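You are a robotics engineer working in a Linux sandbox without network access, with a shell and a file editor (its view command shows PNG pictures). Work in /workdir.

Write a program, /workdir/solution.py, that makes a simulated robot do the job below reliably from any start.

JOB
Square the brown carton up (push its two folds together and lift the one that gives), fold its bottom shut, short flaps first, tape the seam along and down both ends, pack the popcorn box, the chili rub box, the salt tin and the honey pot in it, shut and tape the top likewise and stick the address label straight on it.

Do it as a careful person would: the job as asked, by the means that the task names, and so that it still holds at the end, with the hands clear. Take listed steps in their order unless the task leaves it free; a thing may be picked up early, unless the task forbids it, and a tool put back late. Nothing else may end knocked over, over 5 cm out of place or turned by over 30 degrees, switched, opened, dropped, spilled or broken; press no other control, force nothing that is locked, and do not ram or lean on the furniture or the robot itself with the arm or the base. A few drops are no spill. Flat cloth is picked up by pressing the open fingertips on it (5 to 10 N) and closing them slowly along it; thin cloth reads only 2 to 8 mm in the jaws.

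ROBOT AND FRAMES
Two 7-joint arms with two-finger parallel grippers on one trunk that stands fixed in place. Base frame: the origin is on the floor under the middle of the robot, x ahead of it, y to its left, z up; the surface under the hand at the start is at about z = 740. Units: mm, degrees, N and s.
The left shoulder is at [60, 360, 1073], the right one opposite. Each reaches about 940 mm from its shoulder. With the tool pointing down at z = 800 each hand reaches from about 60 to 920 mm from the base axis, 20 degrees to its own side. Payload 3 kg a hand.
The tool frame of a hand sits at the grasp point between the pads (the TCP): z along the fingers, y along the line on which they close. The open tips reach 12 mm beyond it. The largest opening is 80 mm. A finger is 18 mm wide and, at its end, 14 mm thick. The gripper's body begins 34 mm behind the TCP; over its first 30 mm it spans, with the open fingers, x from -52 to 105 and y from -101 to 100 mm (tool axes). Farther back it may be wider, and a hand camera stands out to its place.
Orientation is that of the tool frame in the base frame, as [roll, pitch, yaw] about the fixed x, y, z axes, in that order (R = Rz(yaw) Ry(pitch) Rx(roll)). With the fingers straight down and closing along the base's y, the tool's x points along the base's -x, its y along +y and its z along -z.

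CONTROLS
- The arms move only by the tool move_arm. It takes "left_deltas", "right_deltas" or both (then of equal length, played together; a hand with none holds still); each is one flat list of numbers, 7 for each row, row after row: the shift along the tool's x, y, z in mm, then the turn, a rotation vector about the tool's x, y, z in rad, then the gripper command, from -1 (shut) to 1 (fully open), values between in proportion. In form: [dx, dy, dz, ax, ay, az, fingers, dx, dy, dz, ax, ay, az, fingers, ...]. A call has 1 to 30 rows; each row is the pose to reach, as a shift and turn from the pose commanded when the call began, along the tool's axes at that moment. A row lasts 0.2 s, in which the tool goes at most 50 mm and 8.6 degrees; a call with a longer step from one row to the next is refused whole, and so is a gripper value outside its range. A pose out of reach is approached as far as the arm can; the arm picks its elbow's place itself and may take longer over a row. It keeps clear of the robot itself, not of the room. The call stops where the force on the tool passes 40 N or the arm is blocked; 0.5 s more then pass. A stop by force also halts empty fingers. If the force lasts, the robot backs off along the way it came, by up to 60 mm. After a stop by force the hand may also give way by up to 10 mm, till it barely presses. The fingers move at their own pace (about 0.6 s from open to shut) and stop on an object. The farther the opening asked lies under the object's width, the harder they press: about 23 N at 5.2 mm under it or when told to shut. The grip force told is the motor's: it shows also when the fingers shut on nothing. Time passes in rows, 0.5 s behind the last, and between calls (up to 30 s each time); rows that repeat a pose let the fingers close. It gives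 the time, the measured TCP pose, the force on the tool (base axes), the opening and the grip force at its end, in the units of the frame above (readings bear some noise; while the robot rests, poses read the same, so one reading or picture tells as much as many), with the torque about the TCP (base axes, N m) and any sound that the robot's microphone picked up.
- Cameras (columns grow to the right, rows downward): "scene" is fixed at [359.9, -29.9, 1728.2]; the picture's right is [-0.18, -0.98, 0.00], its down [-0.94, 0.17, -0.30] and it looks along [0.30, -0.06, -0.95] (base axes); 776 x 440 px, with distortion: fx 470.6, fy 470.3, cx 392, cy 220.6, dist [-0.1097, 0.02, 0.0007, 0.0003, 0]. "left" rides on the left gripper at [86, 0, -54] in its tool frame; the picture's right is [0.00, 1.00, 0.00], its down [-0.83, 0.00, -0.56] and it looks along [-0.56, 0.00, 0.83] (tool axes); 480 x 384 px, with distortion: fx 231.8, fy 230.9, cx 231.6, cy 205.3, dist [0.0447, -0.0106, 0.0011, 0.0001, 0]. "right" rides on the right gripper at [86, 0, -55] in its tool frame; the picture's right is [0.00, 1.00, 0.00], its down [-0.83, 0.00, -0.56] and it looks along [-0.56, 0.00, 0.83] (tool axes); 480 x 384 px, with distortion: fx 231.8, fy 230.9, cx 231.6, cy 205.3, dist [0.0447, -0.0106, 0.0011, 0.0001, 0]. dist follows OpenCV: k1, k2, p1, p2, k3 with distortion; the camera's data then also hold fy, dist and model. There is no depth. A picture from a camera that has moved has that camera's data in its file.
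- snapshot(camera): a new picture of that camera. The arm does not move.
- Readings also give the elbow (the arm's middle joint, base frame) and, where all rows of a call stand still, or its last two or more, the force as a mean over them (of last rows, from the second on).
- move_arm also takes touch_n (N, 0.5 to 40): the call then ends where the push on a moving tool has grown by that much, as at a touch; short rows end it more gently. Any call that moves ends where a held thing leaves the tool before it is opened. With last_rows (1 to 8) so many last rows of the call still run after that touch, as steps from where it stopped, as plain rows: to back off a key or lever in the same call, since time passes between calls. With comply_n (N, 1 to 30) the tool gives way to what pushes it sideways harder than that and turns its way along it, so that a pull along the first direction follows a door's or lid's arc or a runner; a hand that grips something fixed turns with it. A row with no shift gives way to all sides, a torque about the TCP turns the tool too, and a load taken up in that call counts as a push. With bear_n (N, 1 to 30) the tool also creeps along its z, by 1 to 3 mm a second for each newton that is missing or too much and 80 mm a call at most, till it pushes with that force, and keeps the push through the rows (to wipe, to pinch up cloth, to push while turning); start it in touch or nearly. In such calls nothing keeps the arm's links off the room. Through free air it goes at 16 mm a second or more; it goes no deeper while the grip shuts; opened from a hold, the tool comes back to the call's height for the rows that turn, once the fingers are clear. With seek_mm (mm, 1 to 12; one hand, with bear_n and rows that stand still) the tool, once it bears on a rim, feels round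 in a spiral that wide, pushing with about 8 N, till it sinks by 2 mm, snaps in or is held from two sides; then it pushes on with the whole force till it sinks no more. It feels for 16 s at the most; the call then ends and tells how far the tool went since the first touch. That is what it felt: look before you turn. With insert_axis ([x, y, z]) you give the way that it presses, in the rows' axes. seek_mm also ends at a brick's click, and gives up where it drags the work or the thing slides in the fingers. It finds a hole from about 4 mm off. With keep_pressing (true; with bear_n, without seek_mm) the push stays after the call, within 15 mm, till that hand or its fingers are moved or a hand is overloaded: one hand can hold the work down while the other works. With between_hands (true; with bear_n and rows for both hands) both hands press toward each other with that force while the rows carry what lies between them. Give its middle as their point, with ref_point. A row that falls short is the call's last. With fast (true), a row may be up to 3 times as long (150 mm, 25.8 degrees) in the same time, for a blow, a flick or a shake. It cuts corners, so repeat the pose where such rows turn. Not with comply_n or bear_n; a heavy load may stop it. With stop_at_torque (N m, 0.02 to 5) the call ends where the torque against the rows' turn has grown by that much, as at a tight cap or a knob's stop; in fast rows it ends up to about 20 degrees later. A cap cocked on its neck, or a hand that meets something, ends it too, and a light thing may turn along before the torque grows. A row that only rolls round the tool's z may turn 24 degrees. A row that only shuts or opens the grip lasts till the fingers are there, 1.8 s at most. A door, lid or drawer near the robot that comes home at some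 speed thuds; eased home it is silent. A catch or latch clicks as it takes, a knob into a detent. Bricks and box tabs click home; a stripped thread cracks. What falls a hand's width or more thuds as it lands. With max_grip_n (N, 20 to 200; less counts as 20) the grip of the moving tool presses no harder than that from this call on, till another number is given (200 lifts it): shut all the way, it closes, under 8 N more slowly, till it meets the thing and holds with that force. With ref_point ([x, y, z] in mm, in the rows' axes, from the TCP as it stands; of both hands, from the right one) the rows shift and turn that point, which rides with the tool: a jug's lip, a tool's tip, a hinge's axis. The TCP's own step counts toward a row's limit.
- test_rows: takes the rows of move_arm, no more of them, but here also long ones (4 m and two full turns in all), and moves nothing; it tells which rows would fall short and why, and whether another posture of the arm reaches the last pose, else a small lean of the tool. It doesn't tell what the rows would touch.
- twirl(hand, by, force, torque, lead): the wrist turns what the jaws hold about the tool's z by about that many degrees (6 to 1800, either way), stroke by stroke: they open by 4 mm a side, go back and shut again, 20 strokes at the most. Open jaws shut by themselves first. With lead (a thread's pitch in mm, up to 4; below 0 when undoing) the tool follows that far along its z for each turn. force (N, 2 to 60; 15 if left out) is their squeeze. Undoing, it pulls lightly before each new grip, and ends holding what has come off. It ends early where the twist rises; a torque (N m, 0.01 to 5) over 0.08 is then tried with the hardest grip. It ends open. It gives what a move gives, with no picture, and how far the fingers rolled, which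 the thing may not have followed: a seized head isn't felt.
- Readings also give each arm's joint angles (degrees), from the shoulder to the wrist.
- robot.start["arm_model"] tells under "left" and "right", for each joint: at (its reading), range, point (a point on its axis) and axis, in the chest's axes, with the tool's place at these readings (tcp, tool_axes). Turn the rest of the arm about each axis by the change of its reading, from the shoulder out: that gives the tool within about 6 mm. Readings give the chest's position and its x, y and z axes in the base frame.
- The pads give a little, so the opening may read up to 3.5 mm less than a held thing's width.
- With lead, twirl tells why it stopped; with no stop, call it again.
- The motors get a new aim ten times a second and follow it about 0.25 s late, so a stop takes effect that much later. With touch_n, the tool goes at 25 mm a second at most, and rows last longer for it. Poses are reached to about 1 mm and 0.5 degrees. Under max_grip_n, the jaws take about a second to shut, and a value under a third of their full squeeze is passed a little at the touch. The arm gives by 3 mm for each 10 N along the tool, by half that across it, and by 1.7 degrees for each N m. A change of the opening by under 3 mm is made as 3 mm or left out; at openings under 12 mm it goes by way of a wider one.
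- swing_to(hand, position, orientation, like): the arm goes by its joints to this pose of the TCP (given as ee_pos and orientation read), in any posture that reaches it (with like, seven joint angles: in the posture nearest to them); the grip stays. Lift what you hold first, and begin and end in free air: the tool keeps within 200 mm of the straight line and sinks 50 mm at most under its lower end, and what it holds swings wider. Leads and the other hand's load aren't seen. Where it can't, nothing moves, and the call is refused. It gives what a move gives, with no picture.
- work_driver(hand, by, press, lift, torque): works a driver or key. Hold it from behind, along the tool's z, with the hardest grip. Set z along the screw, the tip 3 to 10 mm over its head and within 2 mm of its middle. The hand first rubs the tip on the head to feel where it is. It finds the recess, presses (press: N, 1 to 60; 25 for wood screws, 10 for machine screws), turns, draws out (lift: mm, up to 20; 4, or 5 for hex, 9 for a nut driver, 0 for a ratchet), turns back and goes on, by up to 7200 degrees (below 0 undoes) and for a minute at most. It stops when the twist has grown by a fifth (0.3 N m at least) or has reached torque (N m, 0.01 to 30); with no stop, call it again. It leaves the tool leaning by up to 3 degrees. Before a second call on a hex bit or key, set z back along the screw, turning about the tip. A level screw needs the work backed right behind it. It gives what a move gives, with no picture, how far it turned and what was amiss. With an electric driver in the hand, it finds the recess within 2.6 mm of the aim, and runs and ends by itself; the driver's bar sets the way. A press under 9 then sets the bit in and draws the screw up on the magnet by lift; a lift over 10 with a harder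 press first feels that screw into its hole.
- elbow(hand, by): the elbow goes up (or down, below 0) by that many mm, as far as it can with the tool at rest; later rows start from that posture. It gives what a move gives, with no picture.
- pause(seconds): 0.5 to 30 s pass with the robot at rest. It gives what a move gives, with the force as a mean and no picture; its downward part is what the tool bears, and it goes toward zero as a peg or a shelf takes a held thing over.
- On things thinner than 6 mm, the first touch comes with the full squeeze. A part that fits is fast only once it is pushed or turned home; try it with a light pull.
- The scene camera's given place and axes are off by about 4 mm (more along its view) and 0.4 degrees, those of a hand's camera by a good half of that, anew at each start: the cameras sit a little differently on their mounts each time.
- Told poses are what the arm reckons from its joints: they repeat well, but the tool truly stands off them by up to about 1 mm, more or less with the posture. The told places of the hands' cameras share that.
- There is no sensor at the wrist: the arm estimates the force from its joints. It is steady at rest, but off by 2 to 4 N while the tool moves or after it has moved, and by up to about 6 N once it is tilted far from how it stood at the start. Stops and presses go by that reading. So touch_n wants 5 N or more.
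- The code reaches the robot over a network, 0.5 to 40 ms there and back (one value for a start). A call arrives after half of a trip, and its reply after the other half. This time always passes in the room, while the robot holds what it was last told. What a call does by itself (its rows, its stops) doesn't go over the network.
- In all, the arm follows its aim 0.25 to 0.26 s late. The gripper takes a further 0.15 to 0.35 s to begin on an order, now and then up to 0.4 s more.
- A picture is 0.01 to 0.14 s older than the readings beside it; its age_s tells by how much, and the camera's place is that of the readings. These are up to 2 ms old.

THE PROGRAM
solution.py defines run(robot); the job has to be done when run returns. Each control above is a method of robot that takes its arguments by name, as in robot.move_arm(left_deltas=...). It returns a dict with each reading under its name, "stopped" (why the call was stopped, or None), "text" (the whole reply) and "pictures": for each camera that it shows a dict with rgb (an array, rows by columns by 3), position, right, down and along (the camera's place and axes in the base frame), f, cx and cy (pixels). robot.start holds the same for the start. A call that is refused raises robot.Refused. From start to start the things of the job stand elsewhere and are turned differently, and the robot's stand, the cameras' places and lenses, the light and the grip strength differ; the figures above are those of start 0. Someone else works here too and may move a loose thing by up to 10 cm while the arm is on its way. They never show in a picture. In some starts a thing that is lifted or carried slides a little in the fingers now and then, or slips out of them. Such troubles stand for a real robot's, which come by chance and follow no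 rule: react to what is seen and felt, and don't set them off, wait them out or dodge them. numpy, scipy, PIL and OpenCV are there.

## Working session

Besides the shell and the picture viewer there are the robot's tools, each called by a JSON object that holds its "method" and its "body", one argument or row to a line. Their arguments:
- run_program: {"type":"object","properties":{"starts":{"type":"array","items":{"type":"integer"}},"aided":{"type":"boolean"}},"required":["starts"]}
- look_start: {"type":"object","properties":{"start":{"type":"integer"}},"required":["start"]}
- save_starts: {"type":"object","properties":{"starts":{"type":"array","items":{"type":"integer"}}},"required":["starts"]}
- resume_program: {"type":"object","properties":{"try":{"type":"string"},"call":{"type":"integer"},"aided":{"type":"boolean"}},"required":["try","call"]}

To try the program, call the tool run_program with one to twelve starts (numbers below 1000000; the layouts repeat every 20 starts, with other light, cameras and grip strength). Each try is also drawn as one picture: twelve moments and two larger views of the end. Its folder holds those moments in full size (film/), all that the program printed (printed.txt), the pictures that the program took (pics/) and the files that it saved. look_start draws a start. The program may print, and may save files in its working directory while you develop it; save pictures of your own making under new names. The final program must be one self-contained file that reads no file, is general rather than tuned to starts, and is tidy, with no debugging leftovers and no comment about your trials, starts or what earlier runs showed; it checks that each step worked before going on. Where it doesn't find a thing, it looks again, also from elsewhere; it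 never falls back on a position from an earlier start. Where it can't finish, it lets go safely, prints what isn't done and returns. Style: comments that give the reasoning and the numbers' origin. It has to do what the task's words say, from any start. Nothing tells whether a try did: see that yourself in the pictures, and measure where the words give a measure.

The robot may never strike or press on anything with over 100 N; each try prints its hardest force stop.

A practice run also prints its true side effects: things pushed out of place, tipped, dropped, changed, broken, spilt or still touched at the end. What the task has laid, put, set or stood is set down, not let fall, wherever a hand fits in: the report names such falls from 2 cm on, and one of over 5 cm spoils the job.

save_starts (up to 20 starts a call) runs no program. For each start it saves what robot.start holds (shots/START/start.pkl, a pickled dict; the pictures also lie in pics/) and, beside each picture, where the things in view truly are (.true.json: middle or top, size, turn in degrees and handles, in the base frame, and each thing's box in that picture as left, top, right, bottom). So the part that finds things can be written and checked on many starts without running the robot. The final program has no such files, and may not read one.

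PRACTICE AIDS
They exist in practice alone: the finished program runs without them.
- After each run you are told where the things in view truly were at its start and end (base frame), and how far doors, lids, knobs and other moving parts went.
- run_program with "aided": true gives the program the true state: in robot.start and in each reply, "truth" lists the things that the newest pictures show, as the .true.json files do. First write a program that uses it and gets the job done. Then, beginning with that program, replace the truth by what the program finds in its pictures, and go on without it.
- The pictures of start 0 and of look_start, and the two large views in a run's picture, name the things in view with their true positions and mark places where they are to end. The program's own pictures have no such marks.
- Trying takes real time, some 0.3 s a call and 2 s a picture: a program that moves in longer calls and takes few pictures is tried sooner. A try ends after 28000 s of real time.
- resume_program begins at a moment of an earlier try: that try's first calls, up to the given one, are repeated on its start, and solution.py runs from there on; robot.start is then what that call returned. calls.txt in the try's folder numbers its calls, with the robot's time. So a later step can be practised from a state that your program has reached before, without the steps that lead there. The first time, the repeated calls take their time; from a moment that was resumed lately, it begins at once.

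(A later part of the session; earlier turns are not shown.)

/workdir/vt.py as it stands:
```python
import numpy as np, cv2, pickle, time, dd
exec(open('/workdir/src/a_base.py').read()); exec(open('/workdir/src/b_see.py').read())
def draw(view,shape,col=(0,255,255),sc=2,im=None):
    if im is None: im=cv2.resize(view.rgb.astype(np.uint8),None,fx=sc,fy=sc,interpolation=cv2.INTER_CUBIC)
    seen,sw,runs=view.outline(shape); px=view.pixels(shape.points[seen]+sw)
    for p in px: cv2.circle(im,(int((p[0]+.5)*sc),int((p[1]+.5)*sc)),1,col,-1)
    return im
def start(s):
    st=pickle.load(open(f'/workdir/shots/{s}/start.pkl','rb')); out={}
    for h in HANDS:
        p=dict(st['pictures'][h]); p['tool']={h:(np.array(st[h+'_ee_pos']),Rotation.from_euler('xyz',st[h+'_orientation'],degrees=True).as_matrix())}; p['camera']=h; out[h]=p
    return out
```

```bash
cd /workdir && sed -n 1,330p src/c_job.py
```

```text
# ---------------------------------------------------------------------------- the job
SQUARING = Sleeve(np.array([560.0, -203.0]), -60.0, 2.0)
LEFT_SHOULDER = np.array([60.0, 360.0])
STAND_AT, PACK_AT, TAPE_AT = np.array([595.0, -215.0]), np.array([600.0, -240.0]), np.array([605.0, -215.0])
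FOLD_HEADING, TAPE_HEADING = 55.0, 10.0
FLIP_AT = np.array([620.0, -340.0])
GUN_REST = Thing(np.array([585.0, -712.0]), 0.0)
ROLLER = (-180.5, -32.5, 0)
RIGHT_ASIDE = {"right": (np.array([600.0, -560.0, 1050.0]), leaning(-Y, 0))}
Packing = namedtuple("Packing", "grip_offset pick_lean place_lean across floor")
PACKING = {"popcorn box": Packing(-8, 12, 20, 37, 747), "chili rub box": Packing(15, 18, 20, 9, 747),
           "salt tin": Packing(0, 16, 16, 44, 785), "honey pot": Packing(0, 12, 12, -10, 779)}


def check(holds, otherwise):
    if not holds:
        raise Trouble(otherwise)


def seek(what, look):
    """Calls look(offset) for one viewpoint after the other till it finds the thing."""
    for offset in ((0, 0), (-40, -70), (50, 60), (80, -100), (-50, 110)):
        found = look(np.array(offset, float))
        if found:
            return found
    raise Trouble(f"the {what} is not to be seen")


class Job:
    def __init__(self, robot):
        self.arms = Arms(robot)
        self.sight = Sight(robot, self.arms)
        self.sleeve = Sleeve(np.array([660.0, -90.0]), -97.0, 2.0)
        self.box = self.gun_home = self.views = None
        self.gun, self.gun_held = Thing(np.array([620.0, -570.0]), 0.0), False
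        self.goods_yaw = 0.0

    # ------------------------------------------------------------------ looking
    def watch(self, target):
        to_shoulder = point(LEFT_SHOULDER, target[2]) - target - 135 * Y
        target = target + unit(to_shoulder) * max(0, np.linalg.norm(to_shoulder) - 775)
        self.arms.go({hand: (target + 135 * side + 290 * Z, leaning(side, 12)) for hand, side in sides(Y)},
                     jaws={"left": 80, "right": 80})
        for hand, wanted in (("left", 42), ("right", -40)):
            joints = self.arms.joints(hand)
            if abs(joints[0] - wanted) > 15:
                self.arms.swing(hand, self.arms.aim[hand], joints + (wanted - joints[0]) * np.array([1, 0, -1, 0, 0, 0, 0]))
        self.views = [self.sight.view(hand) for hand in HANDS]
        return self.views

    def see_sleeve(self, **change):
        sleeve = self.sleeve._replace(**change)
        middle = Z * (TABLE + 75 * sn(sleeve.ring)) + level(sleeve.yaw) * (110 + 75 * cs(sleeve.ring))
        self.sleeve = seek("carton", lambda by: self.sight.sleeve(self.watch(point(sleeve.fold + by, 0) + middle),
                                                                  sleeve._replace(fold=sleeve.fold + by)))
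        return self.sleeve

    def see_box(self, **change):
        box = self.box._replace(**change)
        self.box = seek("carton", lambda by: self.sight.box(self.watch(point(box.centre + by, box.rim + 10)),
                                                            box._replace(centre=box.centre + by)))
        return self.box

    def see_thing(self, what, hand, viewpoint, find, expected):
        def look(by):
            self.arms.go({hand: (viewpoint[0] + point(by, 0), viewpoint[1])}, jaws={hand: 80})
            return find([self.sight.view(hand)], expected._replace(xy=expected.xy + by))

        return seek(what, look)

    # ------------------------------------------------------------------ the tape gun
    def take_gun(self):
        arms = self.arms

        def over(z):
            return point(self.gun.xy, z), leaning(-level(self.gun.yaw), 0)

        self.gun = self.see_thing("tape gun", "right", over(1000), self.sight.gun, self.gun)
        for _ in range(3):
            arms.go({"right": over(870)}, jaws={"right": 60})
            was, gun = self.gun, self.sight.gun([self.sight.view("right")], self.gun)
            check(gun, "the tape gun is no longer under the hand")
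            self.gun = gun
            if np.linalg.norm(gun.xy - was.xy) < 15:
                break
        arms.go({"right": over(820)}, step=15)
        check(not arms.go({"right": over(769)}, step=5, touch_n=8), "something is under the fingers at the tape gun")
        self.mark("gun low")
        check(17 < arms.grip("right", 0) < 26, "the tape gun's handle is not in the jaws")
        self.gun_held = True

    def lay_gun(self, place, height):
        arms = self.arms
        axes = leaning(-level(place.yaw), 0)
        arms.go({"right": (point(place.xy, height), axes)}, {"right": (point(place.xy, 785), axes)}, step=25)
        arms.go({"right": (point(place.xy, 769), axes)}, step=5)
        arms.grip("right", 60)
        self.gun, self.gun_held = place, False
        arms.shift(right=140 * Z)

    def clear_gun(self):
        self.take_gun()
        self.gun_home = self.gun_home or self.gun
        self.arms.shift(right=16 * Z)
        self.lay_gun(GUN_REST, 785)

    # ------------------------------------------------------------------ squaring up
    def drag_sleeve(self):
        arms, sleeve = self.arms, self.sleeve
        middle = point(sleeve.fold, TABLE) + 180 * level(sleeve.yaw)
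        goal = point(SQUARING.fold, TABLE) + 180 * level(SQUARING.yaw)

        def both(k, up):
            u = level(sleeve.yaw + (SQUARING.yaw - sleeve.yaw) * k)
            centre = middle + (goal - middle) * k
            near = np.cross(u, Z)
            return {"left": placed(INNER_EDGE, centre - 110 * u + 35 * near + Z * (9.5 + up), leaning(level(-45), -12)),
                    "right": placed(OUTER_EDGE, centre + 150 * u + Z * (12.5 + up), leaning(level(-110), 5))}

        arms.go(both(0, 60), jaws={"left": 0, "right": 0})
        up = arms.feel(lambda up: both(0, up), (10, -1, -2.5, -4, -5.5, -7),
                       lambda: (arms.force("left") + arms.force("right"))[2] / 2, 7)
        check(up is not None, "the flat carton is not under the fingers")
        arms.go(*[both(k / 6, up) for k in range(1, 7)], step=12, turn=3)
        arms.go(both(1, 120))

    def pop_sleeve(self):
        arms, sleeve = self.arms, self.sleeve
        u, fold = level(sleeve.yaw), point(sleeve.fold, TABLE)

        def both(ring, squeeze, up=0, up_left=0):
            far = fold + u * (221 + 150 * cs(ring) - squeeze) + Z * (2 + 150 * (sn(ring) - sn(2)) + up)
            return {"left": placed(INNER_EDGE, fold + u * (squeeze - 1) + Z * (1.5 + up_left), leaning(-u, 0)),
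                    "right": placed(OUTER_EDGE, far, leaning(-u, 0))}

        arms.go(both(2, -15, 120, 120), jaws={"left": 50, "right": 50})
        arms.go(both(2, -15), step=20)
        squeeze = arms.feel(lambda s: both(2, s), (-6, *range(4, 28, 2)),
                            lambda: (arms.force("right") - arms.force("left")) @ u / 2, 25)
        check(squeeze is not None, "the folds give no resistance")
        arms.go(*[both(ring, squeeze * k, -3) for ring, k in
                  ((5, 1), (10, 0.93), (20, 0.6), (30, 0.33), (40, 0.2), (47, 0.13))], rows=3)
        arms.go(both(30, 0), both(15, -4), both(10, -20), both(10, -20, 100, 100), rows=2)

    def overbend_sleeve(self):
        arms, sleeve = self.arms, self.sleeve
        u, fold = level(sleeve.yaw), point(sleeve.fold, TABLE)

        def stop(ring, inward, up=0):
            inward += min(0, 70 * cs(ring) / sn(ring) - 26.5)
            return {"left": placed(INNER_EDGE, fold + u * (inward - 1) + Z * (6.2 + up), leaning(-u, 15))}

        def cradle(ring, outward, up=0):
            axes = frame(-u * sn(12) - Z * cs(12), np.cross(u, Z))
            drop = 80 * sn(12)
            along = 221 + 150 * cs(ring) + outward + np.clip(-drop * cs(ring) / sn(ring), 0, 10)
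            return {"right": placed((0, -40, 12), fold + u * along + Z * (7 + 150 * sn(ring) - drop + up), axes)}

        first = max(12, sleeve.ring - 3)
        arms.go({**stop(first, -12, 100), **cradle(first, 15, 100)}, jaws={"left": 50, "right": 80})
        arms.go({**stop(first, -12), **cradle(first, 15)}, step=15)
        arms.go(*[{**stop(ring, 2), **cradle(ring, -2, 1)} for ring in np.linspace(first, 92, 22)])
        arms.go(cradle(92, -2, -8), step=2)
        arms.go(stop(92, -10, 15), step=8)
        arms.go(stop(92, -20, 80), stop(92, -60, 140), stop(92, -200, 250))
        arms.go(*[cradle(ring, -2, -8) for ring in np.linspace(92, 130, 14)])
        arms.wait(4)
        arms.go(*[cradle(ring, 0, up) for ring, up in ((125, -6), (115, -6), (105, -4), (95, 0), (85, 6), (75, 15))], rows=2)
        arms.go(cradle(75, 30, 100))

    def stand_sleeve(self):
        arms, sleeve = self.arms, self.sleeve
        u, away = level(sleeve.yaw), level(sleeve.yaw + 90)
        wall = u * cs(sleeve.ring) + Z * sn(sleeve.ring)
        centre = point(sleeve.fold, TABLE + 2) + 110 * u + 75 * wall
        pinch = centre + 110 * u - 109 * away
        axes = frame(away * sn(65) - wall * cs(65), -away - wall)
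        arms.go({"left": (np.array([520.0, 100.0, 1120.0]), leaning(Y, 0)),
                 "right": (pinch - 70 * axes[:, 2] + 200 * Z, axes)}, jaws={"right": 40})
        arms.go({"right": (pinch - 70 * axes[:, 2] + 40 * Z, axes)}, {"right": (pinch - 45 * axes[:, 2], axes)})
        arms.go({"right": (pinch, axes)}, step=12)
        check(1 < arms.grip("right", 0) < 7, "the flap is not in the jaws")

        def carried(tilt, yaw, xy):
            turn = turned(Z, yaw) @ turned(-u, tilt)
            height = (75 * sn(sleeve.ring) + 3) * cs(tilt) + 129 * sn(tilt) + 1
            return {"right": (point(xy, TABLE + height) + turn @ (pinch - centre), turn @ axes)}

        upright = np.array([620.0, -280.0])
        arms.go(*[carried(90 * k, 0, centre[:2] + (upright - centre[:2]) * k) for k in np.linspace(0, 1, 16)[1:]])
        start, upright_axes = arms.aim["right"]
        yaw = FOLD_HEADING - 180 - sleeve.yaw

        def towed(k):
            at = point(upright + (STAND_AT - upright) * k, start[2]) + 111.5 * level(sleeve.yaw + yaw * k)
            return {"right": (at, turned(Z, (yaw + 78 - sleeve.ring) * k) @ upright_axes)}

        arms.go(*[towed(k) for k in np.linspace(0, 1, 13)[1:]])
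        arms.grip("right", 40)
        arms.shift(right=-60 * arms.aim["right"][1][:, 2] + 40 * Z)
        self.box = Box(STAND_AT, FOLD_HEADING, -12.0, (0, 0), (0, 0), True)

    # ------------------------------------------------------------------ flaps
    def fold_short_flaps(self):
        arms, box = self.arms, self.box
        centre, across = point(box.centre, box.rim - 4), level(box.heading + 90)

        def both(inward, up, lean):
            station = {}
            for hand, end in sides(level(box.heading)):
                axes = frame(-end * sn(lean) - Z * cs(lean), across)
                finger = (0, -40 * np.sign(axes[:, 1] @ end), 12)
                station[hand] = placed(finger, centre + end * (109 - inward) + Z * up, axes)
            return station

        arms.go(both(-30, 130, 20), jaws={"left": 80, "right": 80})
        arms.go(both(-30, 40, 20), step=20)
        arms.go(*[both(*at) for at in ((5, 38, 20), (25, 28, 20), (32, 12, 18), (32, 0, 15), (26, -26, 8), (17, -36, 6))], rows=3)
        arms.wait(12)
        arms.go(both(26, -26, 8), both(32, 0, 15), both(32, 45, 20), both(10, 130, 20), rows=2)

    def push_long_flaps(self, angle, lean, outward=0, up=0):
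        box, station = self.box, {}
        for (hand, side), flap in zip(sides(level(box.heading + 90)), box.long_flaps):
            at = max(angle, min(flap, 0))
            edge = point(box.centre, box.rim) + side * (78.5 - 76 * sn(at) + outward) + Z * (76 * cs(at) + up)
            station[hand] = placed((-9, 0, -6), edge, leaning(side, lean))
        return station

    def press_long_flaps(self, inward, up):
        box = self.box
        return {hand: placed(INNER_EDGE, point(box.centre, box.rim + up) + side * (77 - inward), leaning(side, 40))
                for hand, side in sides(level(box.heading + 90))}

    def raise_long_flaps(self):
        arms, push, press = self.arms, self.push_long_flaps, self.press_long_flaps
        arms.go(push(-90, 20, 18, 80), jaws={"left": 80, "right": 80})
        arms.go(push(-90, 20, 18), step=15)
        arms.go(push(-70, 20), push(-55, 22), push(-40, 26), push(-20, 32), press(10, 55), press(32, 45), rows=3)
        arms.wait(3)
        arms.go(press(-30, 60), press(-50, 130), rows=2)

    def fold_long_flaps(self):
        arms, push, press = self.arms, self.push_long_flaps, self.press_long_flaps
        arms.go(push(-90, 32, 20, 70), jaws={"left": 80, "right": 80})
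        arms.go(push(-90, 32, 20), step=15)
        arms.go(*[press(*at) for at in ((10, 55), (28, 47), (42, 35), (50, 24), (52, 17), (52, 9))], rows=3)
        arms.wait(8)
        arms.go(press(30, 40), press(-30, 60), press(-40, 130), rows=2)

    def splay_long_flaps(self):
        arms, box = self.arms, self.box
        centre = point(box.centre, box.rim)

        def both(angle, up=0):
            station = {}
            for hand, side in sides(level(box.heading + 90)):
                axes = leaning(side, 20)
                inner = -side * cs(angle) + Z * sn(angle)
                on_flap = centre + 77 * side + 55 * (side * sn(angle) + Z * cs(angle))
                station[hand] = placed(TIP, on_flap + inner * (1.5 + 9 * abs(inner @ axes[:, 0])) + Z * up, axes)
            return station

        arms.go(both(0, 90), jaws={"left": 80, "right": 80})
        arms.go(both(-22, 50), both(-22), rows=4)
        arms.go(*[both(angle) for angle in (*range(0, 124, 15), 124)], rows=2)
        arms.wait(8)
        arms.go(both(110), both(90), both(60, 10), both(60, 110), rows=2)

    # ------------------------------------------------------------------ moving the carton
    def flip_box(self):
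        arms, box = self.arms, self.box

        def both(xy, heading, up, half, lean, roll=0):
            across = level(heading + 90)
            turn, edge = turned(across, roll), np.sign(90.001 - lean)
            return {hand: placed((-9 * edge, 0, 12), point(xy, 869 + up) + side * half + turn @ Z * (9 * edge - 25),
                                 turn @ leaning(side, lean)) for hand, side in sides(across)}

        across = level(box.heading + 90)
        here = (box.centre + across[:2] * min(0, (FLIP_AT - box.centre) @ across[:2] + 20), box.heading)
        arms.go(both(box.centre, box.heading, 130, 110, 40), jaws={"left": 80, "right": 80})
        arms.go(both(box.centre, box.heading, 35, 95, 40), both(box.centre, box.heading, 35, 80, 40), step=30)
        arms.go(both(*here, 35, 80, 40), step=15)
        arms.go(both(*here, 25, 92, 45), both(*here, 0, 92, 75))
        half = arms.feel(lambda half: both(*here, 0, half, 75), (85, 77, 75, 73, 71, 69, 67),
                         lambda: (arms.force("left") - arms.force("right")) @ across / 2, 13)
        check(half is not None, "the carton is not between the hands")
        arms.go(*[both(here[0] + (FLIP_AT - here[0]) * k, box.heading * (1 - k), 90 * min(1, 2 * k), half,
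                       75 + 15 * max(0, 2 * k - 1)) for k in np.linspace(0, 1, 11)[1:]])
        arms.go(*[both(FLIP_AT, 0, 90, half, 90, roll) for roll in np.linspace(0, 180, 27)[1:]])
        arms.go(*[both(FLIP_AT, 0, 90 - 70 * k, half, 90 + 15 * k, 180) for k in np.linspace(0, 1, 6)[1:]])
        arms.go(both(FLIP_AT, 0, -66, half, 105, 180), step=18)
        arms.go(both(FLIP_AT, 0, -76, half, 105, 180), step=3)
        arms.go(both(FLIP_AT, 0, -76, 100, 105, 180), step=4)
        arms.go(both(FLIP_AT, 0, 10, 135, 105, 180))
        arms.go({hand: (point(FLIP_AT, 1040) + 230 * side, leaning(-X, 0)) for hand, side in sides(Y)})
        self.box = Box(FLIP_AT, 0.0, 0.0, (0, 0), (0, 0), False)

    def pull_box(self, goal, heading):
        arms, box = self.arms, self.box

        def hand(k, up=0):
            now = box.heading + (heading - box.heading) * k
            centre = point(box.centre + (goal - box.centre) * k, box.rim + 60 + up)
            return {"right": (centre - 77 * level(now + 90), leaning(-level(now), 0))}

        arms.go({"left": (arms.aim["left"][0] + 120 * Y, arms.aim["left"][1]), **hand(0, 90)}, jaws={"right": 80})
        arms.go(hand(0), step=20)
        check(1 < arms.grip("right", 0) < 7, "the flap is not in the jaws")
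        arms.go(*[hand(k / 12) for k in range(1, 13)])
        arms.grip("right", 60)
        arms.go(hand(1, 90))

    # ------------------------------------------------------------------ taping
    def tape_seam(self, gun_to):
        arms, box = self.arms, self.box
        top, run, left = point(box.centre, box.rim + 2), -level(box.heading), level(box.heading + 90)

        def hold_both(along, up):
            return {"left": placed(OUTER_EDGE, top + run * along + Z * up, frame(-Z * cs(20) - run * sn(20), run))}

        def hold_side(up, outward=0):
            return {"left": placed(OUTER_EDGE, top + left * (60 + outward) + run * outward + Z * up, leaning(left, 30))}

        def gun(along, up, tilt):
            tail = Z * cs(tilt) + run * sn(tilt)
            return {"right": placed(ROLLER, top + run * along + Z * up, frame(left, tail))}
```

```bash
cd /workdir && sed -n 330,600p src/c_job.py; cat devtail.py; cat x3.py; cat x2.py; cat x_shoot.py
```

```text
            return {"right": placed(ROLLER, top + run * along + Z * up, frame(left, tail))}

        def weight():
            return arms.force("left")[2]

        arms.go({**hold_both(85, 130), "right": (point(self.gun.xy, 1000), DOWN)})
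        arms.go(hold_both(85, 56), step=20)
        arms.feel(lambda up: hold_both(85, up), (50, -11, -13, -15, -17), weight, 20)
        self.take_gun()
        carry = {"right": (np.array([520.0, -560.0, 1100.0]), DOWN)}
        hang = {"right": (np.array([520.0, -450.0, 1150.0]), gun(0, 0, 0)["right"][1])}
        arms.shift(right=230 * Z)
        arms.go(carry, hang, gun(-100, 130, -10), gun(-145, 40, -10))
        arms.go(gun(-135, -55, -10), step=15)
        self.mark("free")
        wall = arms.feel(lambda along: gun(along, -55, -10), (-135, -120, -118, -116, -114, -112),
                         lambda: -arms.force("right") @ run, 5.5)
        check(wall is not None, "the tape gun's roller does not meet the carton")
        arms.sounds.clear()
        arms.go(*[gun(wall + along, up, tilt) for along, up, tilt in (
            (0, -45, -10), (0, -30, -10), (0, -15, -10), (0, -5, -10), (-3, 5, -10), (-1, 14, -10), (7, 20, -5))], rows=3)
        check("rip" in arms.sounds, "the tape has not stuck to the carton's end")
        press = arms.feel(lambda up: gun(-104, up, 0), (18, 9, 7, 5, 3), lambda: arms.force("right")[2], 7) or 3
        self.mark("top")
        arms.go(gun(8, press, 0), step=6)
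        self.mark("mid")
        arms.go(hold_both(85, 20), step=6)
        arms.go(hold_both(150, 100), hold_side(80, 60), hold_side(25))
        arms.feel(hold_side, (15, -9, -11, -13, -15), weight, 16)
        arms.go(*[gun(along, press + up, tilt) for along, up, tilt in (
            (40, 0, 5), (60, 0, 10), (80, 2, 10), (100, 3, 10), (112, 4, 15), (122, 4, 15))],
            gun(132, 6, 30), gun(134, -5, 55), gun(128, -10, 62), rows=3)
        self.mark("round")
        arms.go(gun(118, -10, 62), gun(118, -62, 62), step=4)
        self.mark("down")
        for along, up, tilt in ((119, -62, 50), (120, -62, 42), (121, -62, 36), (123, -62, 30), (123, -67, 30)):
            arms.go(gun(along, up, tilt), step=4, turn=3)
            self.mark(tilt)
            if "snap" in arms.sounds:
                break
        arms.go(gun(140, up, tilt), gun(180, -40, 30), step=5)
        check("snap" in arms.sounds, "the tape is not cut")
        arms.go(gun(170, 90, 10))
        arms.go({**hang, **hold_side(120)})
        arms.go(carry)
        self.mark("cut")
        self.lay_gun(gun_to, 1000)

    def mark(self, tag):
        pass

    # ------------------------------------------------------------------ packing
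    def take_good(self, name):
        arms, how, good = self.arms, PACKING[name], GOODS[name]

        def find(views, expected):
            return self.sight.good(views, name, expected)

        def at_thing(up):
            ahead = level(thing.yaw)
            return {"left": (point(thing.xy, BOARD + good.height - 4 + up) + ahead * how.grip_offset,
                             frame(ahead * sn(how.pick_lean) - Z * cs(how.pick_lean), ahead))}

        viewpoint = np.array([690.0, 85.0, 990.0]), frame(X * sn(15) - Z * cs(15), X)
        thing = self.see_thing(name, "left", viewpoint, find, Thing(np.array([755.0, 85.0]), self.goods_yaw))
        for _ in range(3):
            arms.go(at_thing(70))
            was, thing = thing, find([self.sight.view("left")], thing)
            check(thing, f"the {name} is no longer under the hand")
            if np.linalg.norm(thing.xy - was.xy) < 15:
                break
        if not good.round:
            self.goods_yaw = thing.yaw
        arms.go(at_thing(30), step=12)
        check(not arms.go(at_thing(0), step=5, touch_n=8), f"something is under the fingers at the {name}")
        check(self.sight.still_there([self.sight.view("left")], name, thing), f"the {name} is not between the fingers")
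        check(abs(arms.grip("left", 0) - good.width + 1.5) < 4, f"the {name} is not in the jaws")
        arms.shift(left=(990 - arms.aim["left"][0][2]) * Z - 40 * X)

    def stow_good(self, name):
        arms, box, how, height = self.arms, self.box, PACKING[name], GOODS[name].height

        def in_box(z):
            ahead = level(box.heading - 90)
            return {"left": (point(box.centre, z) + ahead * how.across,
                             frame(ahead * sn(how.place_lean) - Z * cs(how.place_lean), ahead))}

        arms.go(in_box(990))
        self.mark(name)
        arms.go(in_box(how.floor + height + 8), step=15)
        check(arms.go(in_box(how.floor + height - 10), step=2, touch_n=6), f"the {name} finds no rest in the carton")
        self.mark("touched")
        arms.grip("left", 80)
        arms.go(in_box(990), step=20)
        self.mark("packed")

    # ------------------------------------------------------------------ the label
    def carry_label(self):
        arms, box = self.arms, self.box
        arms.go(RIGHT_ASIDE)
        label = self.see_thing("label", "left", (np.array([540.0, 110.0, 1010.0]), leaning(Y, 0)),
                               lambda views, expected: self.sight.label(views, expected, FEEDER), Thing(np.array([530.0, 50.0]), 0.0))
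        slant = turned(Y, -max(0, -8 - label.yaw))

        def hand(origin, heading, along, up, tilt):
            ahead = level(heading)
            axes = frame(ahead * cs(tilt) - Z * sn(tilt), level(heading + 90))
            return {"left": placed(TIP, origin + ahead * along + Z * up, axes @ slant.T)}

        end = point(label.xy, FEEDER) - 57 * level(label.yaw)
        arms.grip("left", 32)
        arms.swing("left", hand(end, label.yaw, -20, 140, 28)["left"], [50, 23, 0, 142, -125, 50, 75])
        arms.go(hand(end, label.yaw, -30, 50, 28))
        self.mark("label near")
        arms.go(hand(end, label.yaw, -22, 18, 28), step=15)
        arms.go(hand(end, label.yaw, 13, 7, 28), step=6)
        arms.grip("left", 0)
        self.mark("pinched")
        arms.go(*[hand(end, label.yaw, along, up, 28) for along, up in ((15, 15), (20, 35), (26, 60), (28, 90), (28, 150))], rows=4)
        spot = point(box.centre, box.rim + 2) + 36 * level(box.heading + 90)
        arms.go(hand(spot, box.heading, -14, 130, 28))
        self.mark("label over")
        arms.go(*[hand(spot, box.heading, *at) for at in ((-14, 78, 28), (-14, 68, 28), (-26, 54, 32), (-34, 40, 38),
                                                          (-39, 30, 42), (-39, 22, 45))], step=4)
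        arms.grip("left", 16)
        arms.go(*[hand(spot, box.heading, along, up, 45) for along, up in ((-48, 25), (-58, 32), (-70, 42))], step=3)
        arms.go(hand(spot, box.heading, -90, 70, 45), hand(spot, box.heading, -90, 180, 45))
        arms.swing("left", (np.array([540.0, 50.0, 1100.0]), leaning(Y, 0)), [-20, 10, 0, 115, 0, 55, -105])

    def see_label(self):
        box = self.see_box()
        label = self.sight.label(self.views, Thing(box.centre, box.heading), box.rim + 2)
        check(label, "the label is not on the carton")
        return label

    def press_label(self, label):
        arms, top = self.arms, point(label.xy, self.box.rim + 2)

        def dab(across, up):
            return {"left": placed(TIP, top + level(label.yaw + 90) * across + Z * up, leaning(level(label.yaw + 90), 0))}

        arms.go({**dab(0, 60), **RIGHT_ASIDE}, jaws={"left": 60})
        arms.go(dab(0, 12), step=20)
        up = arms.feel(lambda up: dab(0, up), (10, -3, -5, -7), lambda: arms.force("left")[2], 7) or -7
        for across in (22, -22):
            arms.go(dab(0, 10), dab(across, 10), dab(across, up), dab(across, up), dab(across, 10), step=6)
        arms.go(dab(0, 120))

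    # ------------------------------------------------------------------ the steps, each with its check
    def place_sleeve(self):
        for _ in range(4):
            sleeve = self.see_sleeve()
            if np.linalg.norm(sleeve.fold - SQUARING.fold) < 12 and abs(sleeve.yaw - SQUARING.yaw) < 3.5:
                return
            self.drag_sleeve()
            self.sleeve = SQUARING
        raise Trouble("the flat carton does not follow the fingers")

    def square_up(self):
        if self.sleeve.ring < 8:
            self.place_sleeve()
            self.pop_sleeve()
            check(self.see_sleeve(ring=16).ring >= 8, "the carton has not opened")
        if self.sleeve.ring < 62:
            self.overbend_sleeve()
            check(self.see_sleeve(ring=80).ring >= 62, "the carton has sprung back")

    def stand_up(self):
        self.stand_sleeve()
        self.see_box()

    def bring(self, goal, heading):
        for _ in range(3):
            if np.linalg.norm(self.box.centre - goal) < 12 and abs(self.box.heading - heading) < 4:
                return
            self.pull_box(goal, heading)
            self.see_box(centre=goal, heading=heading)
        raise Trouble("the carton does not follow the hand")

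    def shut_short_flaps(self):
        self.fold_short_flaps()
        check(min(self.see_box(skew=0, short_flaps=(90, 90)).short_flaps) > 83, "the short flaps stand up again")

    def shut_long_flaps(self):
        if min(self.box.long_flaps) < -30:
            self.raise_long_flaps()
            check(min(self.see_box(long_flaps=(0, 0)).long_flaps) > -30, "the long flaps hang out again")
        if max(self.box.long_flaps) < 25:
            self.bring(TAPE_AT, TAPE_HEADING)
        self.fold_long_flaps()
        check(min(self.see_box(long_flaps=(48, 48)).long_flaps) > 35, "the long flaps stand up again")

    def tape(self):
        self.tape_seam(GUN_REST if self.box.bottom_up else self.gun_home)
        box = self.see_box(long_flaps=(90, 90))
        seam = point(box.centre, box.rim + 2) + np.outer(np.arange(-100, 101, 10), level(box.heading))
        check(np.any([view.shows("orange", seam) for view in self.views], axis=0).mean() > 0.8, "there is no tape along the seam")

    def turn_over(self):
        self.flip_box()
        self.see_box()

    def open_wide(self):
        if min(self.box.long_flaps) > -25:
            self.bring(PACK_AT, FOLD_HEADING)
        self.splay_long_flaps()
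        check(max(self.see_box(long_flaps=(-70, -70)).long_flaps) < -55, "the long flaps stand up again")

    def pack(self, name):
        self.arms.go(RIGHT_ASIDE)
        self.take_good(name)
        self.stow_good(name)

    def label(self):
        self.carry_label()
        self.press_label(self.see_label())
        check(abs(self.see_label().yaw - self.box.heading) < 8, "the label is askew")

    # ------------------------------------------------------------------ all of it
    def let_go(self):
        """Frees both hands and raises them; the tape gun is laid down first."""
        arms = self.arms
        arms.settle()
        if self.gun_held and arms.width("right") > 15:
            arms.shift(right=max(0, 1100 - arms.aim["right"][0][2]) * Z)
            arms.go({"right": (np.array([520.0, -560.0, 1100.0]), DOWN)})
            self.lay_gun(GUN_REST, 1000)
        self.gun_held = False
        arms.go(dict(arms.aim), rows=4, jaws={hand: min(80, arms.width(hand) + 30) for hand in HANDS})
        arms.shift(**{hand: -40 * arms.aim[hand][1][:, 2] + 10 * Z for hand in HANDS})
        arms.shift(**{hand: max(0, 1080 - arms.aim[hand][0][2]) * Z for hand in HANDS})

    def steps(self):
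        shut = [("fold the short flaps", self.shut_short_flaps), ("fold the long flaps", self.shut_long_flaps), ("tape the seam", self.tape)]
        return [("lay the tape gun aside", self.clear_gun), ("square the carton up", self.square_up), ("stand it bottom up", self.stand_up),
                *[(name + " of the bottom", step) for name, step in shut], ("turn the carton over", self.turn_over),
                ("open its top wide", self.open_wide), *[("pack the " + name, partial(self.pack, name)) for name in PACKING],
                ("look at the packed carton", self.see_box), *[(name + " of the top", step) for name, step in shut], ("stick the label on", self.label)]

    def insist(self, name, step):
        for tries_left in (2, 1, 0):
            try:
                return step()
            except Trouble as trouble:
                print(f"{name}: {trouble}")
                self.let_go()
                if not tries_left:
                    raise
                self.see_box() if self.box else self.see_sleeve()

    def run(self, first=0):
        steps = self.steps()
        for number, (name, step) in list(enumerate(steps))[first:]:
            try:
                self.insist(name, step)
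            except Trouble:
                print("Not done:", "; ".join(name for name, _ in steps[number:]))
                return
        print("The carton is packed, taped and labelled.")


def run(robot):
    Job(robot).run()


# ======================================================================== development only
import sys, pickle, traceback
sys.path.insert(0, '/workdir')
import dev
dev.patch(globals())
_run = run_dev


def run(robot):
    _run(robot)
def experiment(robot):
    j=Job(robot); a=j.arms
    def inhand(h,name,tag):
        p=j.sight.picture(h); T=p['truth']; o,R=a.pose(h); dev.SAVE('hand',[p],tag=tag,name=name,T=T,width=a.width(h))
        t=T.get(name); dev.log('     ',tag,name,'w',a.width(h),t and (dev.fmt(R.T@(t['centre']-o)),t['centre'],t.get('yaw'),t.get('tilt')))
    def guard(f,h,name):
        try: f()
        except Trouble as e:
            dev.log('TROUBLE',name,str(e)[:300],'| pose',dev.fmt(a.pose(h)[0]),'w',a.width(h),a.sounds); a.wait(1); inhand(h,name,'after')
            T={t['name']:t for t in robot.snapshot(camera='scene')['truth']}; dev.log('     scene',T.get(name)); j.let_go(); inhand(h,name,'up')
    def gun():
        j.take_gun(); home=j.gun; a.shift(right=230*Z)
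        carry={"right":(np.array([520.,-560,1100]),DOWN)}
        a.go(carry,{"right":(np.array([520.,-450,1150]),frame(Y,Z))}); inhand('right','red tape gun','hang')
        a.go(carry); inhand('right','red tape gun','carry'); j.lay_gun(home,1000); a.go(RIGHT_ASIDE)
    def good(name):
        j.take_good(name); top=a.aim['left']; inhand('left',name,'lifted')
        a.go({'left':(np.array([620.,-200,990]),frame(level(-35)*sn(18)-Z*cs(18),level(-35)))},{'left':top}); inhand('left',name,'back')
        low=top[0]+40*X; low[2]=BOARD+GOODS[name].height-4
        a.go({'left':(low+14*Z,top[1])},step=20); a.go({'left':(low-4*Z,top[1])},step=2,touch_n=6); a.grip('left',80); a.shift(left=100*Z)
    guard(gun,'right','red tape gun')
    for name in PACKING: guard(lambda: good(name),'left',name)
    j.see_thing("label", "left", (np.array([540.0, 110.0, 1010.0]), leaning(Y, 0)), lambda v,e: j.sight.label(v,e,FEEDER), Thing(np.array([530.0, 50.0]), 0.0))
    j.see_sleeve()
SHOOT=('free','cut','label over','label near','honey pot','gun low','packed')
CALL0=233
def experiment(robot):
    global ABORT
    j=Job(robot); j.box=Box(np.array([599.3,-237.2]),55.3,0.7,(0,0),(-71,-70),False); j.gun=GUN_REST; j.gun_home=Thing(np.array([618.3,-559.2]),-5.1); j.goods_yaw=-2.6
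    j.let_go(); ABORT=True; j.see_box(); j.run(11)
SHOOT=('free','cut','label over','label near','packed','popcorn box','chili rub box','salt tin','honey pot')
ABORT=True
```

```bash
cd /workdir; cat dev.py; cat t_see.py; ls runs | tail -20
```

```text
"""dev harness: truth eyes, logging, data capture"""
import numpy as np, pickle, cv2, traceback, time, os, sys
import kin
C='brown carton'
def hd(a): return np.array([np.cos(np.radians(a)),np.sin(np.radians(a)),0.])
def wrap(a,p=360): return (a+p/2)%p-p/2
def ring(T):
    for k in('left wall','right wall'):
        if f'{C} {k}' in T: return T[f'{C} {k}']['now']
    return 180-T[f'{C} back wall']['now']
def t_sleeve(T):
    th=ring(T)
    if C in T: yaw=T[C]['yaw']; A=np.array(T[C]['centre'])-110*hd(yaw)
    else:
        w=T[f'{C} back wall']; yaw=np.degrees(np.arctan2(-w['axis'][1],-w['axis'][0]))-90; A=np.array(w['centre'])-(110+150*np.cos(np.radians(th)))*hd(yaw)
    return A[:2],yaw,th
def t_box(T,h0):
    f=T[C]; yaw=f['yaw']; th=ring(T); c=np.array(f['centre'],float)
    w=[T[k] for k in(f'{C} left wall',f'{C} right wall',f'{C} back wall') if k in T][0]
    s=np.sign(np.cross(hd(yaw),np.array(w['centre'])-c)[2]); cen=c+75*hd(yaw+s*th)+1.75*hd(yaw+s*90)
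    up=f['centre'][2]>830; h=h0+wrap(yaw-h0,180); same=abs(wrap(yaw-h))<90; e='bottom' if up else 'top'
    g=lambda k: T.get(f'{C} {k} {e} flap',{}).get('now',np.nan)
    sh=(g('right'),g('left')) if same else (g('left'),g('right'))
    lo=(g('back'),g('front')) if (s>0)==same else (g('front'),g('back'))
    return cen[:2],h,s*(th-90),sh,lo,up
def t_gun(T):
    g=T['red tape gun']; y=g['yaw']; return (np.array(g['centre'])-39*hd(y)-18*hd(y+90))[:2],y
def t_thing(T,name):
    g=T[name]; return np.array(g['centre'][:2],float),wrap(g['yaw']+90,180)
def fmt(x):
    if isinstance(x,(tuple,list,np.ndarray)): return '('+','.join(fmt(v) for v in x)+')'
    if isinstance(x,(bool,np.bool_,str)) or x is None: return str(x)
    return f'{x:.1f}'.rstrip('0').rstrip('.')
def flat(t): return np.concatenate([np.ravel(x).astype(float) for x in t])
LOG=[]; TRUTH=os.path.exists('/workdir/use_truth')
def log(*a):
    with open('log.txt','a') as f: print(*a,file=f)
def patch(G):
    Sight,Arms,Job=G['Sight'],G['Arms'],G['Job']; S={'n':0,'T':{},'calls':0}
    truth_mode=G.get('USE_TRUTH',False)
    def picture(self,camera):
        r=self.robot.snapshot(camera=camera); S['calls']+=1; p=dict(r['pictures'][camera]); p['truth']={t['name']:t for t in r.get('truth') or []}; p['camera']=camera
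        p['q']={h:S['job'].arms.joints(h) for h in('left','right')}; p['tool']={h:S['job'].arms.pose(h) for h in('left','right')}
        return p
    def save(kind,pics,**kw):
        P=[]
        for p in pics:
            p=dict(p); p['png']=cv2.imencode('.png',p.pop('rgb')[...,::-1])[1]; P.append({k:v for k,v in p.items() if k in('png','truth','camera','q','tool','position','right','down','along','f','fy','cx','cy','dist')})
        pickle.dump(dict(kind=kind,pics=P,**kw),open(f"d{S['n']:03d}_{kind}.pkl",'wb')); S['n']+=1
    globals()['SAVE']=save
    def merged(self,pics,need):
        T={}
        for p in pics: T.update(p['truth'])
        if need not in T and S['aided']:
            T={**{t['name']:t for t in self.robot.snapshot(camera='scene').get('truth') or []},**T}; S['calls']+=1
        return T
    def wrapf(kind,tf,make,need):
        real=getattr(Sight,kind,None)
        def f(self,views,*args):
            pics=[v.pic for v in views]
            T=merged(self,pics,need(args)) if truth_mode else {k:v for p in pics for k,v in p['truth'].items()}
            try: t=make(*tf(T,args))
            except (KeyError,IndexError): t=None
            if t is not None and kind=='box':
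                e=args[0]; fill=lambda a,b: tuple(y if np.isnan(x) else x for x,y in zip(a,b)); t=t._replace(short_flaps=fill(t.short_flaps,e.short_flaps),long_flaps=fill(t.long_flaps,e.long_flaps))
            save(kind,pics,args=[tuple(a) if isinstance(a,tuple) else a for a in args],true=None if t is None else tuple(t),T=T)
            if truth_mode: out=t
            else: t0=time.time(); self.paint=np.nan; out=real(self,views,*args)
            log(f"[{S['calls']}] d{S['n']-1} {kind}",args[0] if kind=='good' else '',fmt(out),'' if truth_mode else f'ERR {fmt(flat(out)[:8]-flat(t)[:8]) if out and t else fmt(t)} s{self.support:.2f}'+('' if np.isnan(self.paint) else f' p{self.paint:.2f}'))
            if kind in('box','sleeve'): log('      q',fmt(S['job'].arms.joints('left').round()),fmt(S['job'].arms.joints('right').round()),'aimerr',[fmt(S['job'].arms.aim[h][0]-S['job'].arms.pose(h)[0]) for h in('left','right')])
            return out
        setattr(Sight,kind,f)
    Sight.picture=picture
    vinit=G['View'].__init__
    def vinit2(self,p): vinit(self,p); self.pic=p
    G['View'].__init__=vinit2
    view=Sight.view
    def view2(self,h):
        had=h in self.mount_error; v=view(self,h)
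        if not had and h in self.mount_error: log('   mount',h,fmt(self.mount_error[h])); save('cal',[v.pic])
        return v
    Sight.view=view2
    let_go=Job.let_go
    def let_go2(self):
        log('LET GO',repr(sys.exc_info()[1])[:400])
        if G.get('ABORT'): raise SystemError('abort')
        let_go(self)
    Job.let_go=let_go2
    wrapf('sleeve',lambda T,a:t_sleeve(T),G['Sleeve'],lambda a:C)
    wrapf('box',lambda T,a:t_box(T,a[0].heading),G['Box'],lambda a:C)
    wrapf('gun',lambda T,a:t_gun(T),G['Thing'],lambda a:'red tape gun')
    wrapf('good',lambda T,a:t_thing(T,a[0]),G['Thing'],lambda a:a[0])
    wrapf('label',lambda T,a:t_thing(T,'address label'),G['Thing'],lambda a:'address label')
    st=Sight.still_there
    def st2(self,views,name,e):
        p=views[0].pic; r=st(self,views,name,e); save('good',[p],args=[name,tuple(e)],true=t_thing(p['truth'],name) if name in p['truth'] else None,T=p['truth'],last=True)
        log(f"   d{S['n']-1} still",r,f's{self.support:.2f} p{self.paint:.2f}'); return r
    Sight.still_there=st2
    play=Arms.play
    def play2(self,paths,options):
        Q={h:self.joints(h) for h in('left','right')}; w=(999,0,0,0); n=len(next(iter(paths.values())))
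        for k in list(range(0,n,2))+[n-1]:
            for h,P in paths.items(): Q[h],_=kin.ik(h,*P[k],Q[h],it=4)
            w=min(w,kin.clear(Q['left'],Q['right'])+(k,))
        fr=[f for f in traceback.extract_stack() if f.filename==G['run'].__code__.co_filename and f.name not in('go','<genexpr>','feel','shift','grip')][-1]; at=f'{fr.name}:{fr.lineno}'
        if w[0]<12: log(f'   CLEAR {w[0]:.0f} L{w[1]} R{w[2]} row {w[3]}/{n} {at}')
        S['calls']+=1
        try: return play(self,paths,options)
        finally:
            t=self.now['text']; extra=[l for l in t.split('\n') if any(w in l.lower() for w in('sound','heard','thud','click','slip','reach','left the')) and 'rip' not in l]
            if self.now['stopped'] or extra: log(f"   [{S['calls']}] {at} STOP",self.now['stopped'],extra)
            m=min(kin.margin(h,self.joints(h)) for h in paths)
            if m<2: log(f'   LIMIT {at}',[fmt(self.joints(h).round()) for h in paths])
    Arms.play=play2
    for nm in('wait','swing'):
        def mk(f):
            def g(self,*a,**k): S['calls']+=1; return f(self,*a,**k)
            return g
        setattr(Arms,nm,mk(getattr(Arms,nm)))
    feel=Arms.feel
    def feel2(self,station,depths,push,enough):
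        vals=[]
        def p(): vals.append(push()); return vals[-1]
        d=feel(self,station,depths,p,enough); log('   feel',sys._getframe(1).f_code.co_name,d,fmt(np.array(vals[1:])-vals[0])); return d
    Arms.feel=feel2
    def mark(self,tag):
        a=self.arms; log(f"   [{S['calls']}] {tag} L",fmt(a.force('left')),'R',fmt(a.force('right')),'w',a.width('left'),a.width('right'))
        if tag in G.get('SHOOT',()):
            pics=[self.sight.picture(h) for h in('left','right')]; T={k:v for p in pics for k,v in p['truth'].items()}; save('mark',pics,tag=tag,T=T)
            for h,names in(('right',('red tape gun',)),('left',('address label','popcorn box','chili rub box','salt tin','honey pot'))):
                p,R=a.pose(h)
                for n in names:
                    if n in T and np.linalg.norm(T[n]['centre']-p)<70: log('      in hand',n,fmt(R.T@(T[n]['centre']-p)),T[n].get('yaw'),T[n].get('tilt'))
    Job.mark=mark
    init=Job.__init__
    def init2(self,robot):
        S['job']=self; S['aided']='truth' in robot.start; S['calls']=G.get('CALL0',0)
        if 'left_ee_pos' not in robot.start: robot.start=robot.pause(seconds=0.5); S['calls']+=1
        init(self,robot)
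    Job.__init__=init2
    run0=G['run']
    def run(robot):
        t0=time.time()
        try: (G.get('experiment') or run0)(robot)
        except Exception as e:
            log('EXC',repr(e),[f'{f.name}:{f.lineno}' for f in traceback.extract_tb(e.__traceback__)][2:]); print('EXC',repr(e)[:200],[f'{f.name}:{f.lineno}' for f in traceback.extract_tb(e.__traceback__)][2:4])
        log('real',round(time.time()-t0),'cpu',round(time.process_time()))
    run.__code__=run.__code__.replace(co_filename=run0.__code__.co_filename) if False else run.__code__
    G['run_dev']=run
from vt import *
import sys,glob,re
from dev import fmt
class FA:
    def pose(s,h): return s.p['tool'][h]
    def width(s,h): return 80
class FR:
    def __init__(s,a): s.a=a
    def snapshot(s,camera): return {'pictures':{camera:s.a.p}}
def sight(run):
    a=FA(); S=Sight(FR(a),a); cal=sorted(glob.glob(run+'/d*_cal.pkl'))
    P=[dd.load(f)['pics'][0] for f in cal] if cal else start(int(run.split('start')[1])).values()
    for p in P: a.p=p; S.view(p['camera'])
    return S
def views(S,pics):
    V=[]
    for p in pics: S.arms.p=p; V.append(S.view(p['camera']))
    return V
def flat(t): return np.concatenate([np.ravel(x).astype(float) for x in t])
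def one(S,d,jit=None):
    V=views(S,d['pics']); k=d['kind']; a=d['args']; j=np.zeros(3) if jit is None else jit
    if k=='sleeve': e=Sleeve(*a[0]); out=S.sleeve(V,e._replace(fold=e.fold+j[:2],yaw=e.yaw+j[2]))
    elif k=='box': e=Box(*a[0]); out=S.box(V,e._replace(centre=e.centre+j[:2],heading=e.heading+j[2]))
    elif k=='gun': e=Thing(*a[0]); out=S.gun(V,Thing(e.xy+j[:2],e.yaw+j[2]))
    elif k=='good': e=Thing(*(a[1] or (np.array([755.,85]),0))); out=S.good(V,a[0],Thing(e.xy+j[:2],e.yaw+j[2]))
    elif k=='label': e=Thing(*(a[0] if a else (np.array([530.,50]),0))); out=S.label(V,Thing(e.xy+j[:2],e.yaw+j[2]),a[1] if a else 815)
    return out,V
if __name__=='__main__':
    rng=np.random.default_rng(0); J=float(sys.argv[1]); kinds=sys.argv[2].split(',')
    for r in sys.argv[3:]:
      for run in sorted(glob.glob(f'runs/{r}*')):
        S=sight(run); print(run,{h:e.round(1).tolist() for h,e in S.mount_error.items()})
        for f in sorted(glob.glob(run+'/d*.pkl')):
            d=dd.load(f)
            if d['kind'] not in kinds and not(kinds==['all'] and d['kind'] not in('mark','cal')): continue
            a=rng.uniform(0,360); t=time.time(); out,V=one(S,d,np.array([J*cs(a),J*sn(a),rng.uniform(-.15,.15)*J])); t=time.time()-t
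            err=np.array([np.nan]) if out is None else flat(out)-flat(d['true']) if d['true'] is not None else flat(out)
            print(' ',f[-15:-4].split('/')[-1],fmt(err[:8]),f'sup {S.support:.2f}',f'paint {S.paint:.2f}' if d['kind'] in('gun','good','label') else '',f'{t:.1f}s','' if d['true'] is not None else 'NOTRUTH')
049_start14
050_start14
051_start14
052_start14
053_start14
054_start14
055_start14
056_start0
057_start0
057_start5
058_start0
059_start5
060_start29
061_start29
062_start41
062_start42
062_start43
062_start44
062_start46
062_start47
```

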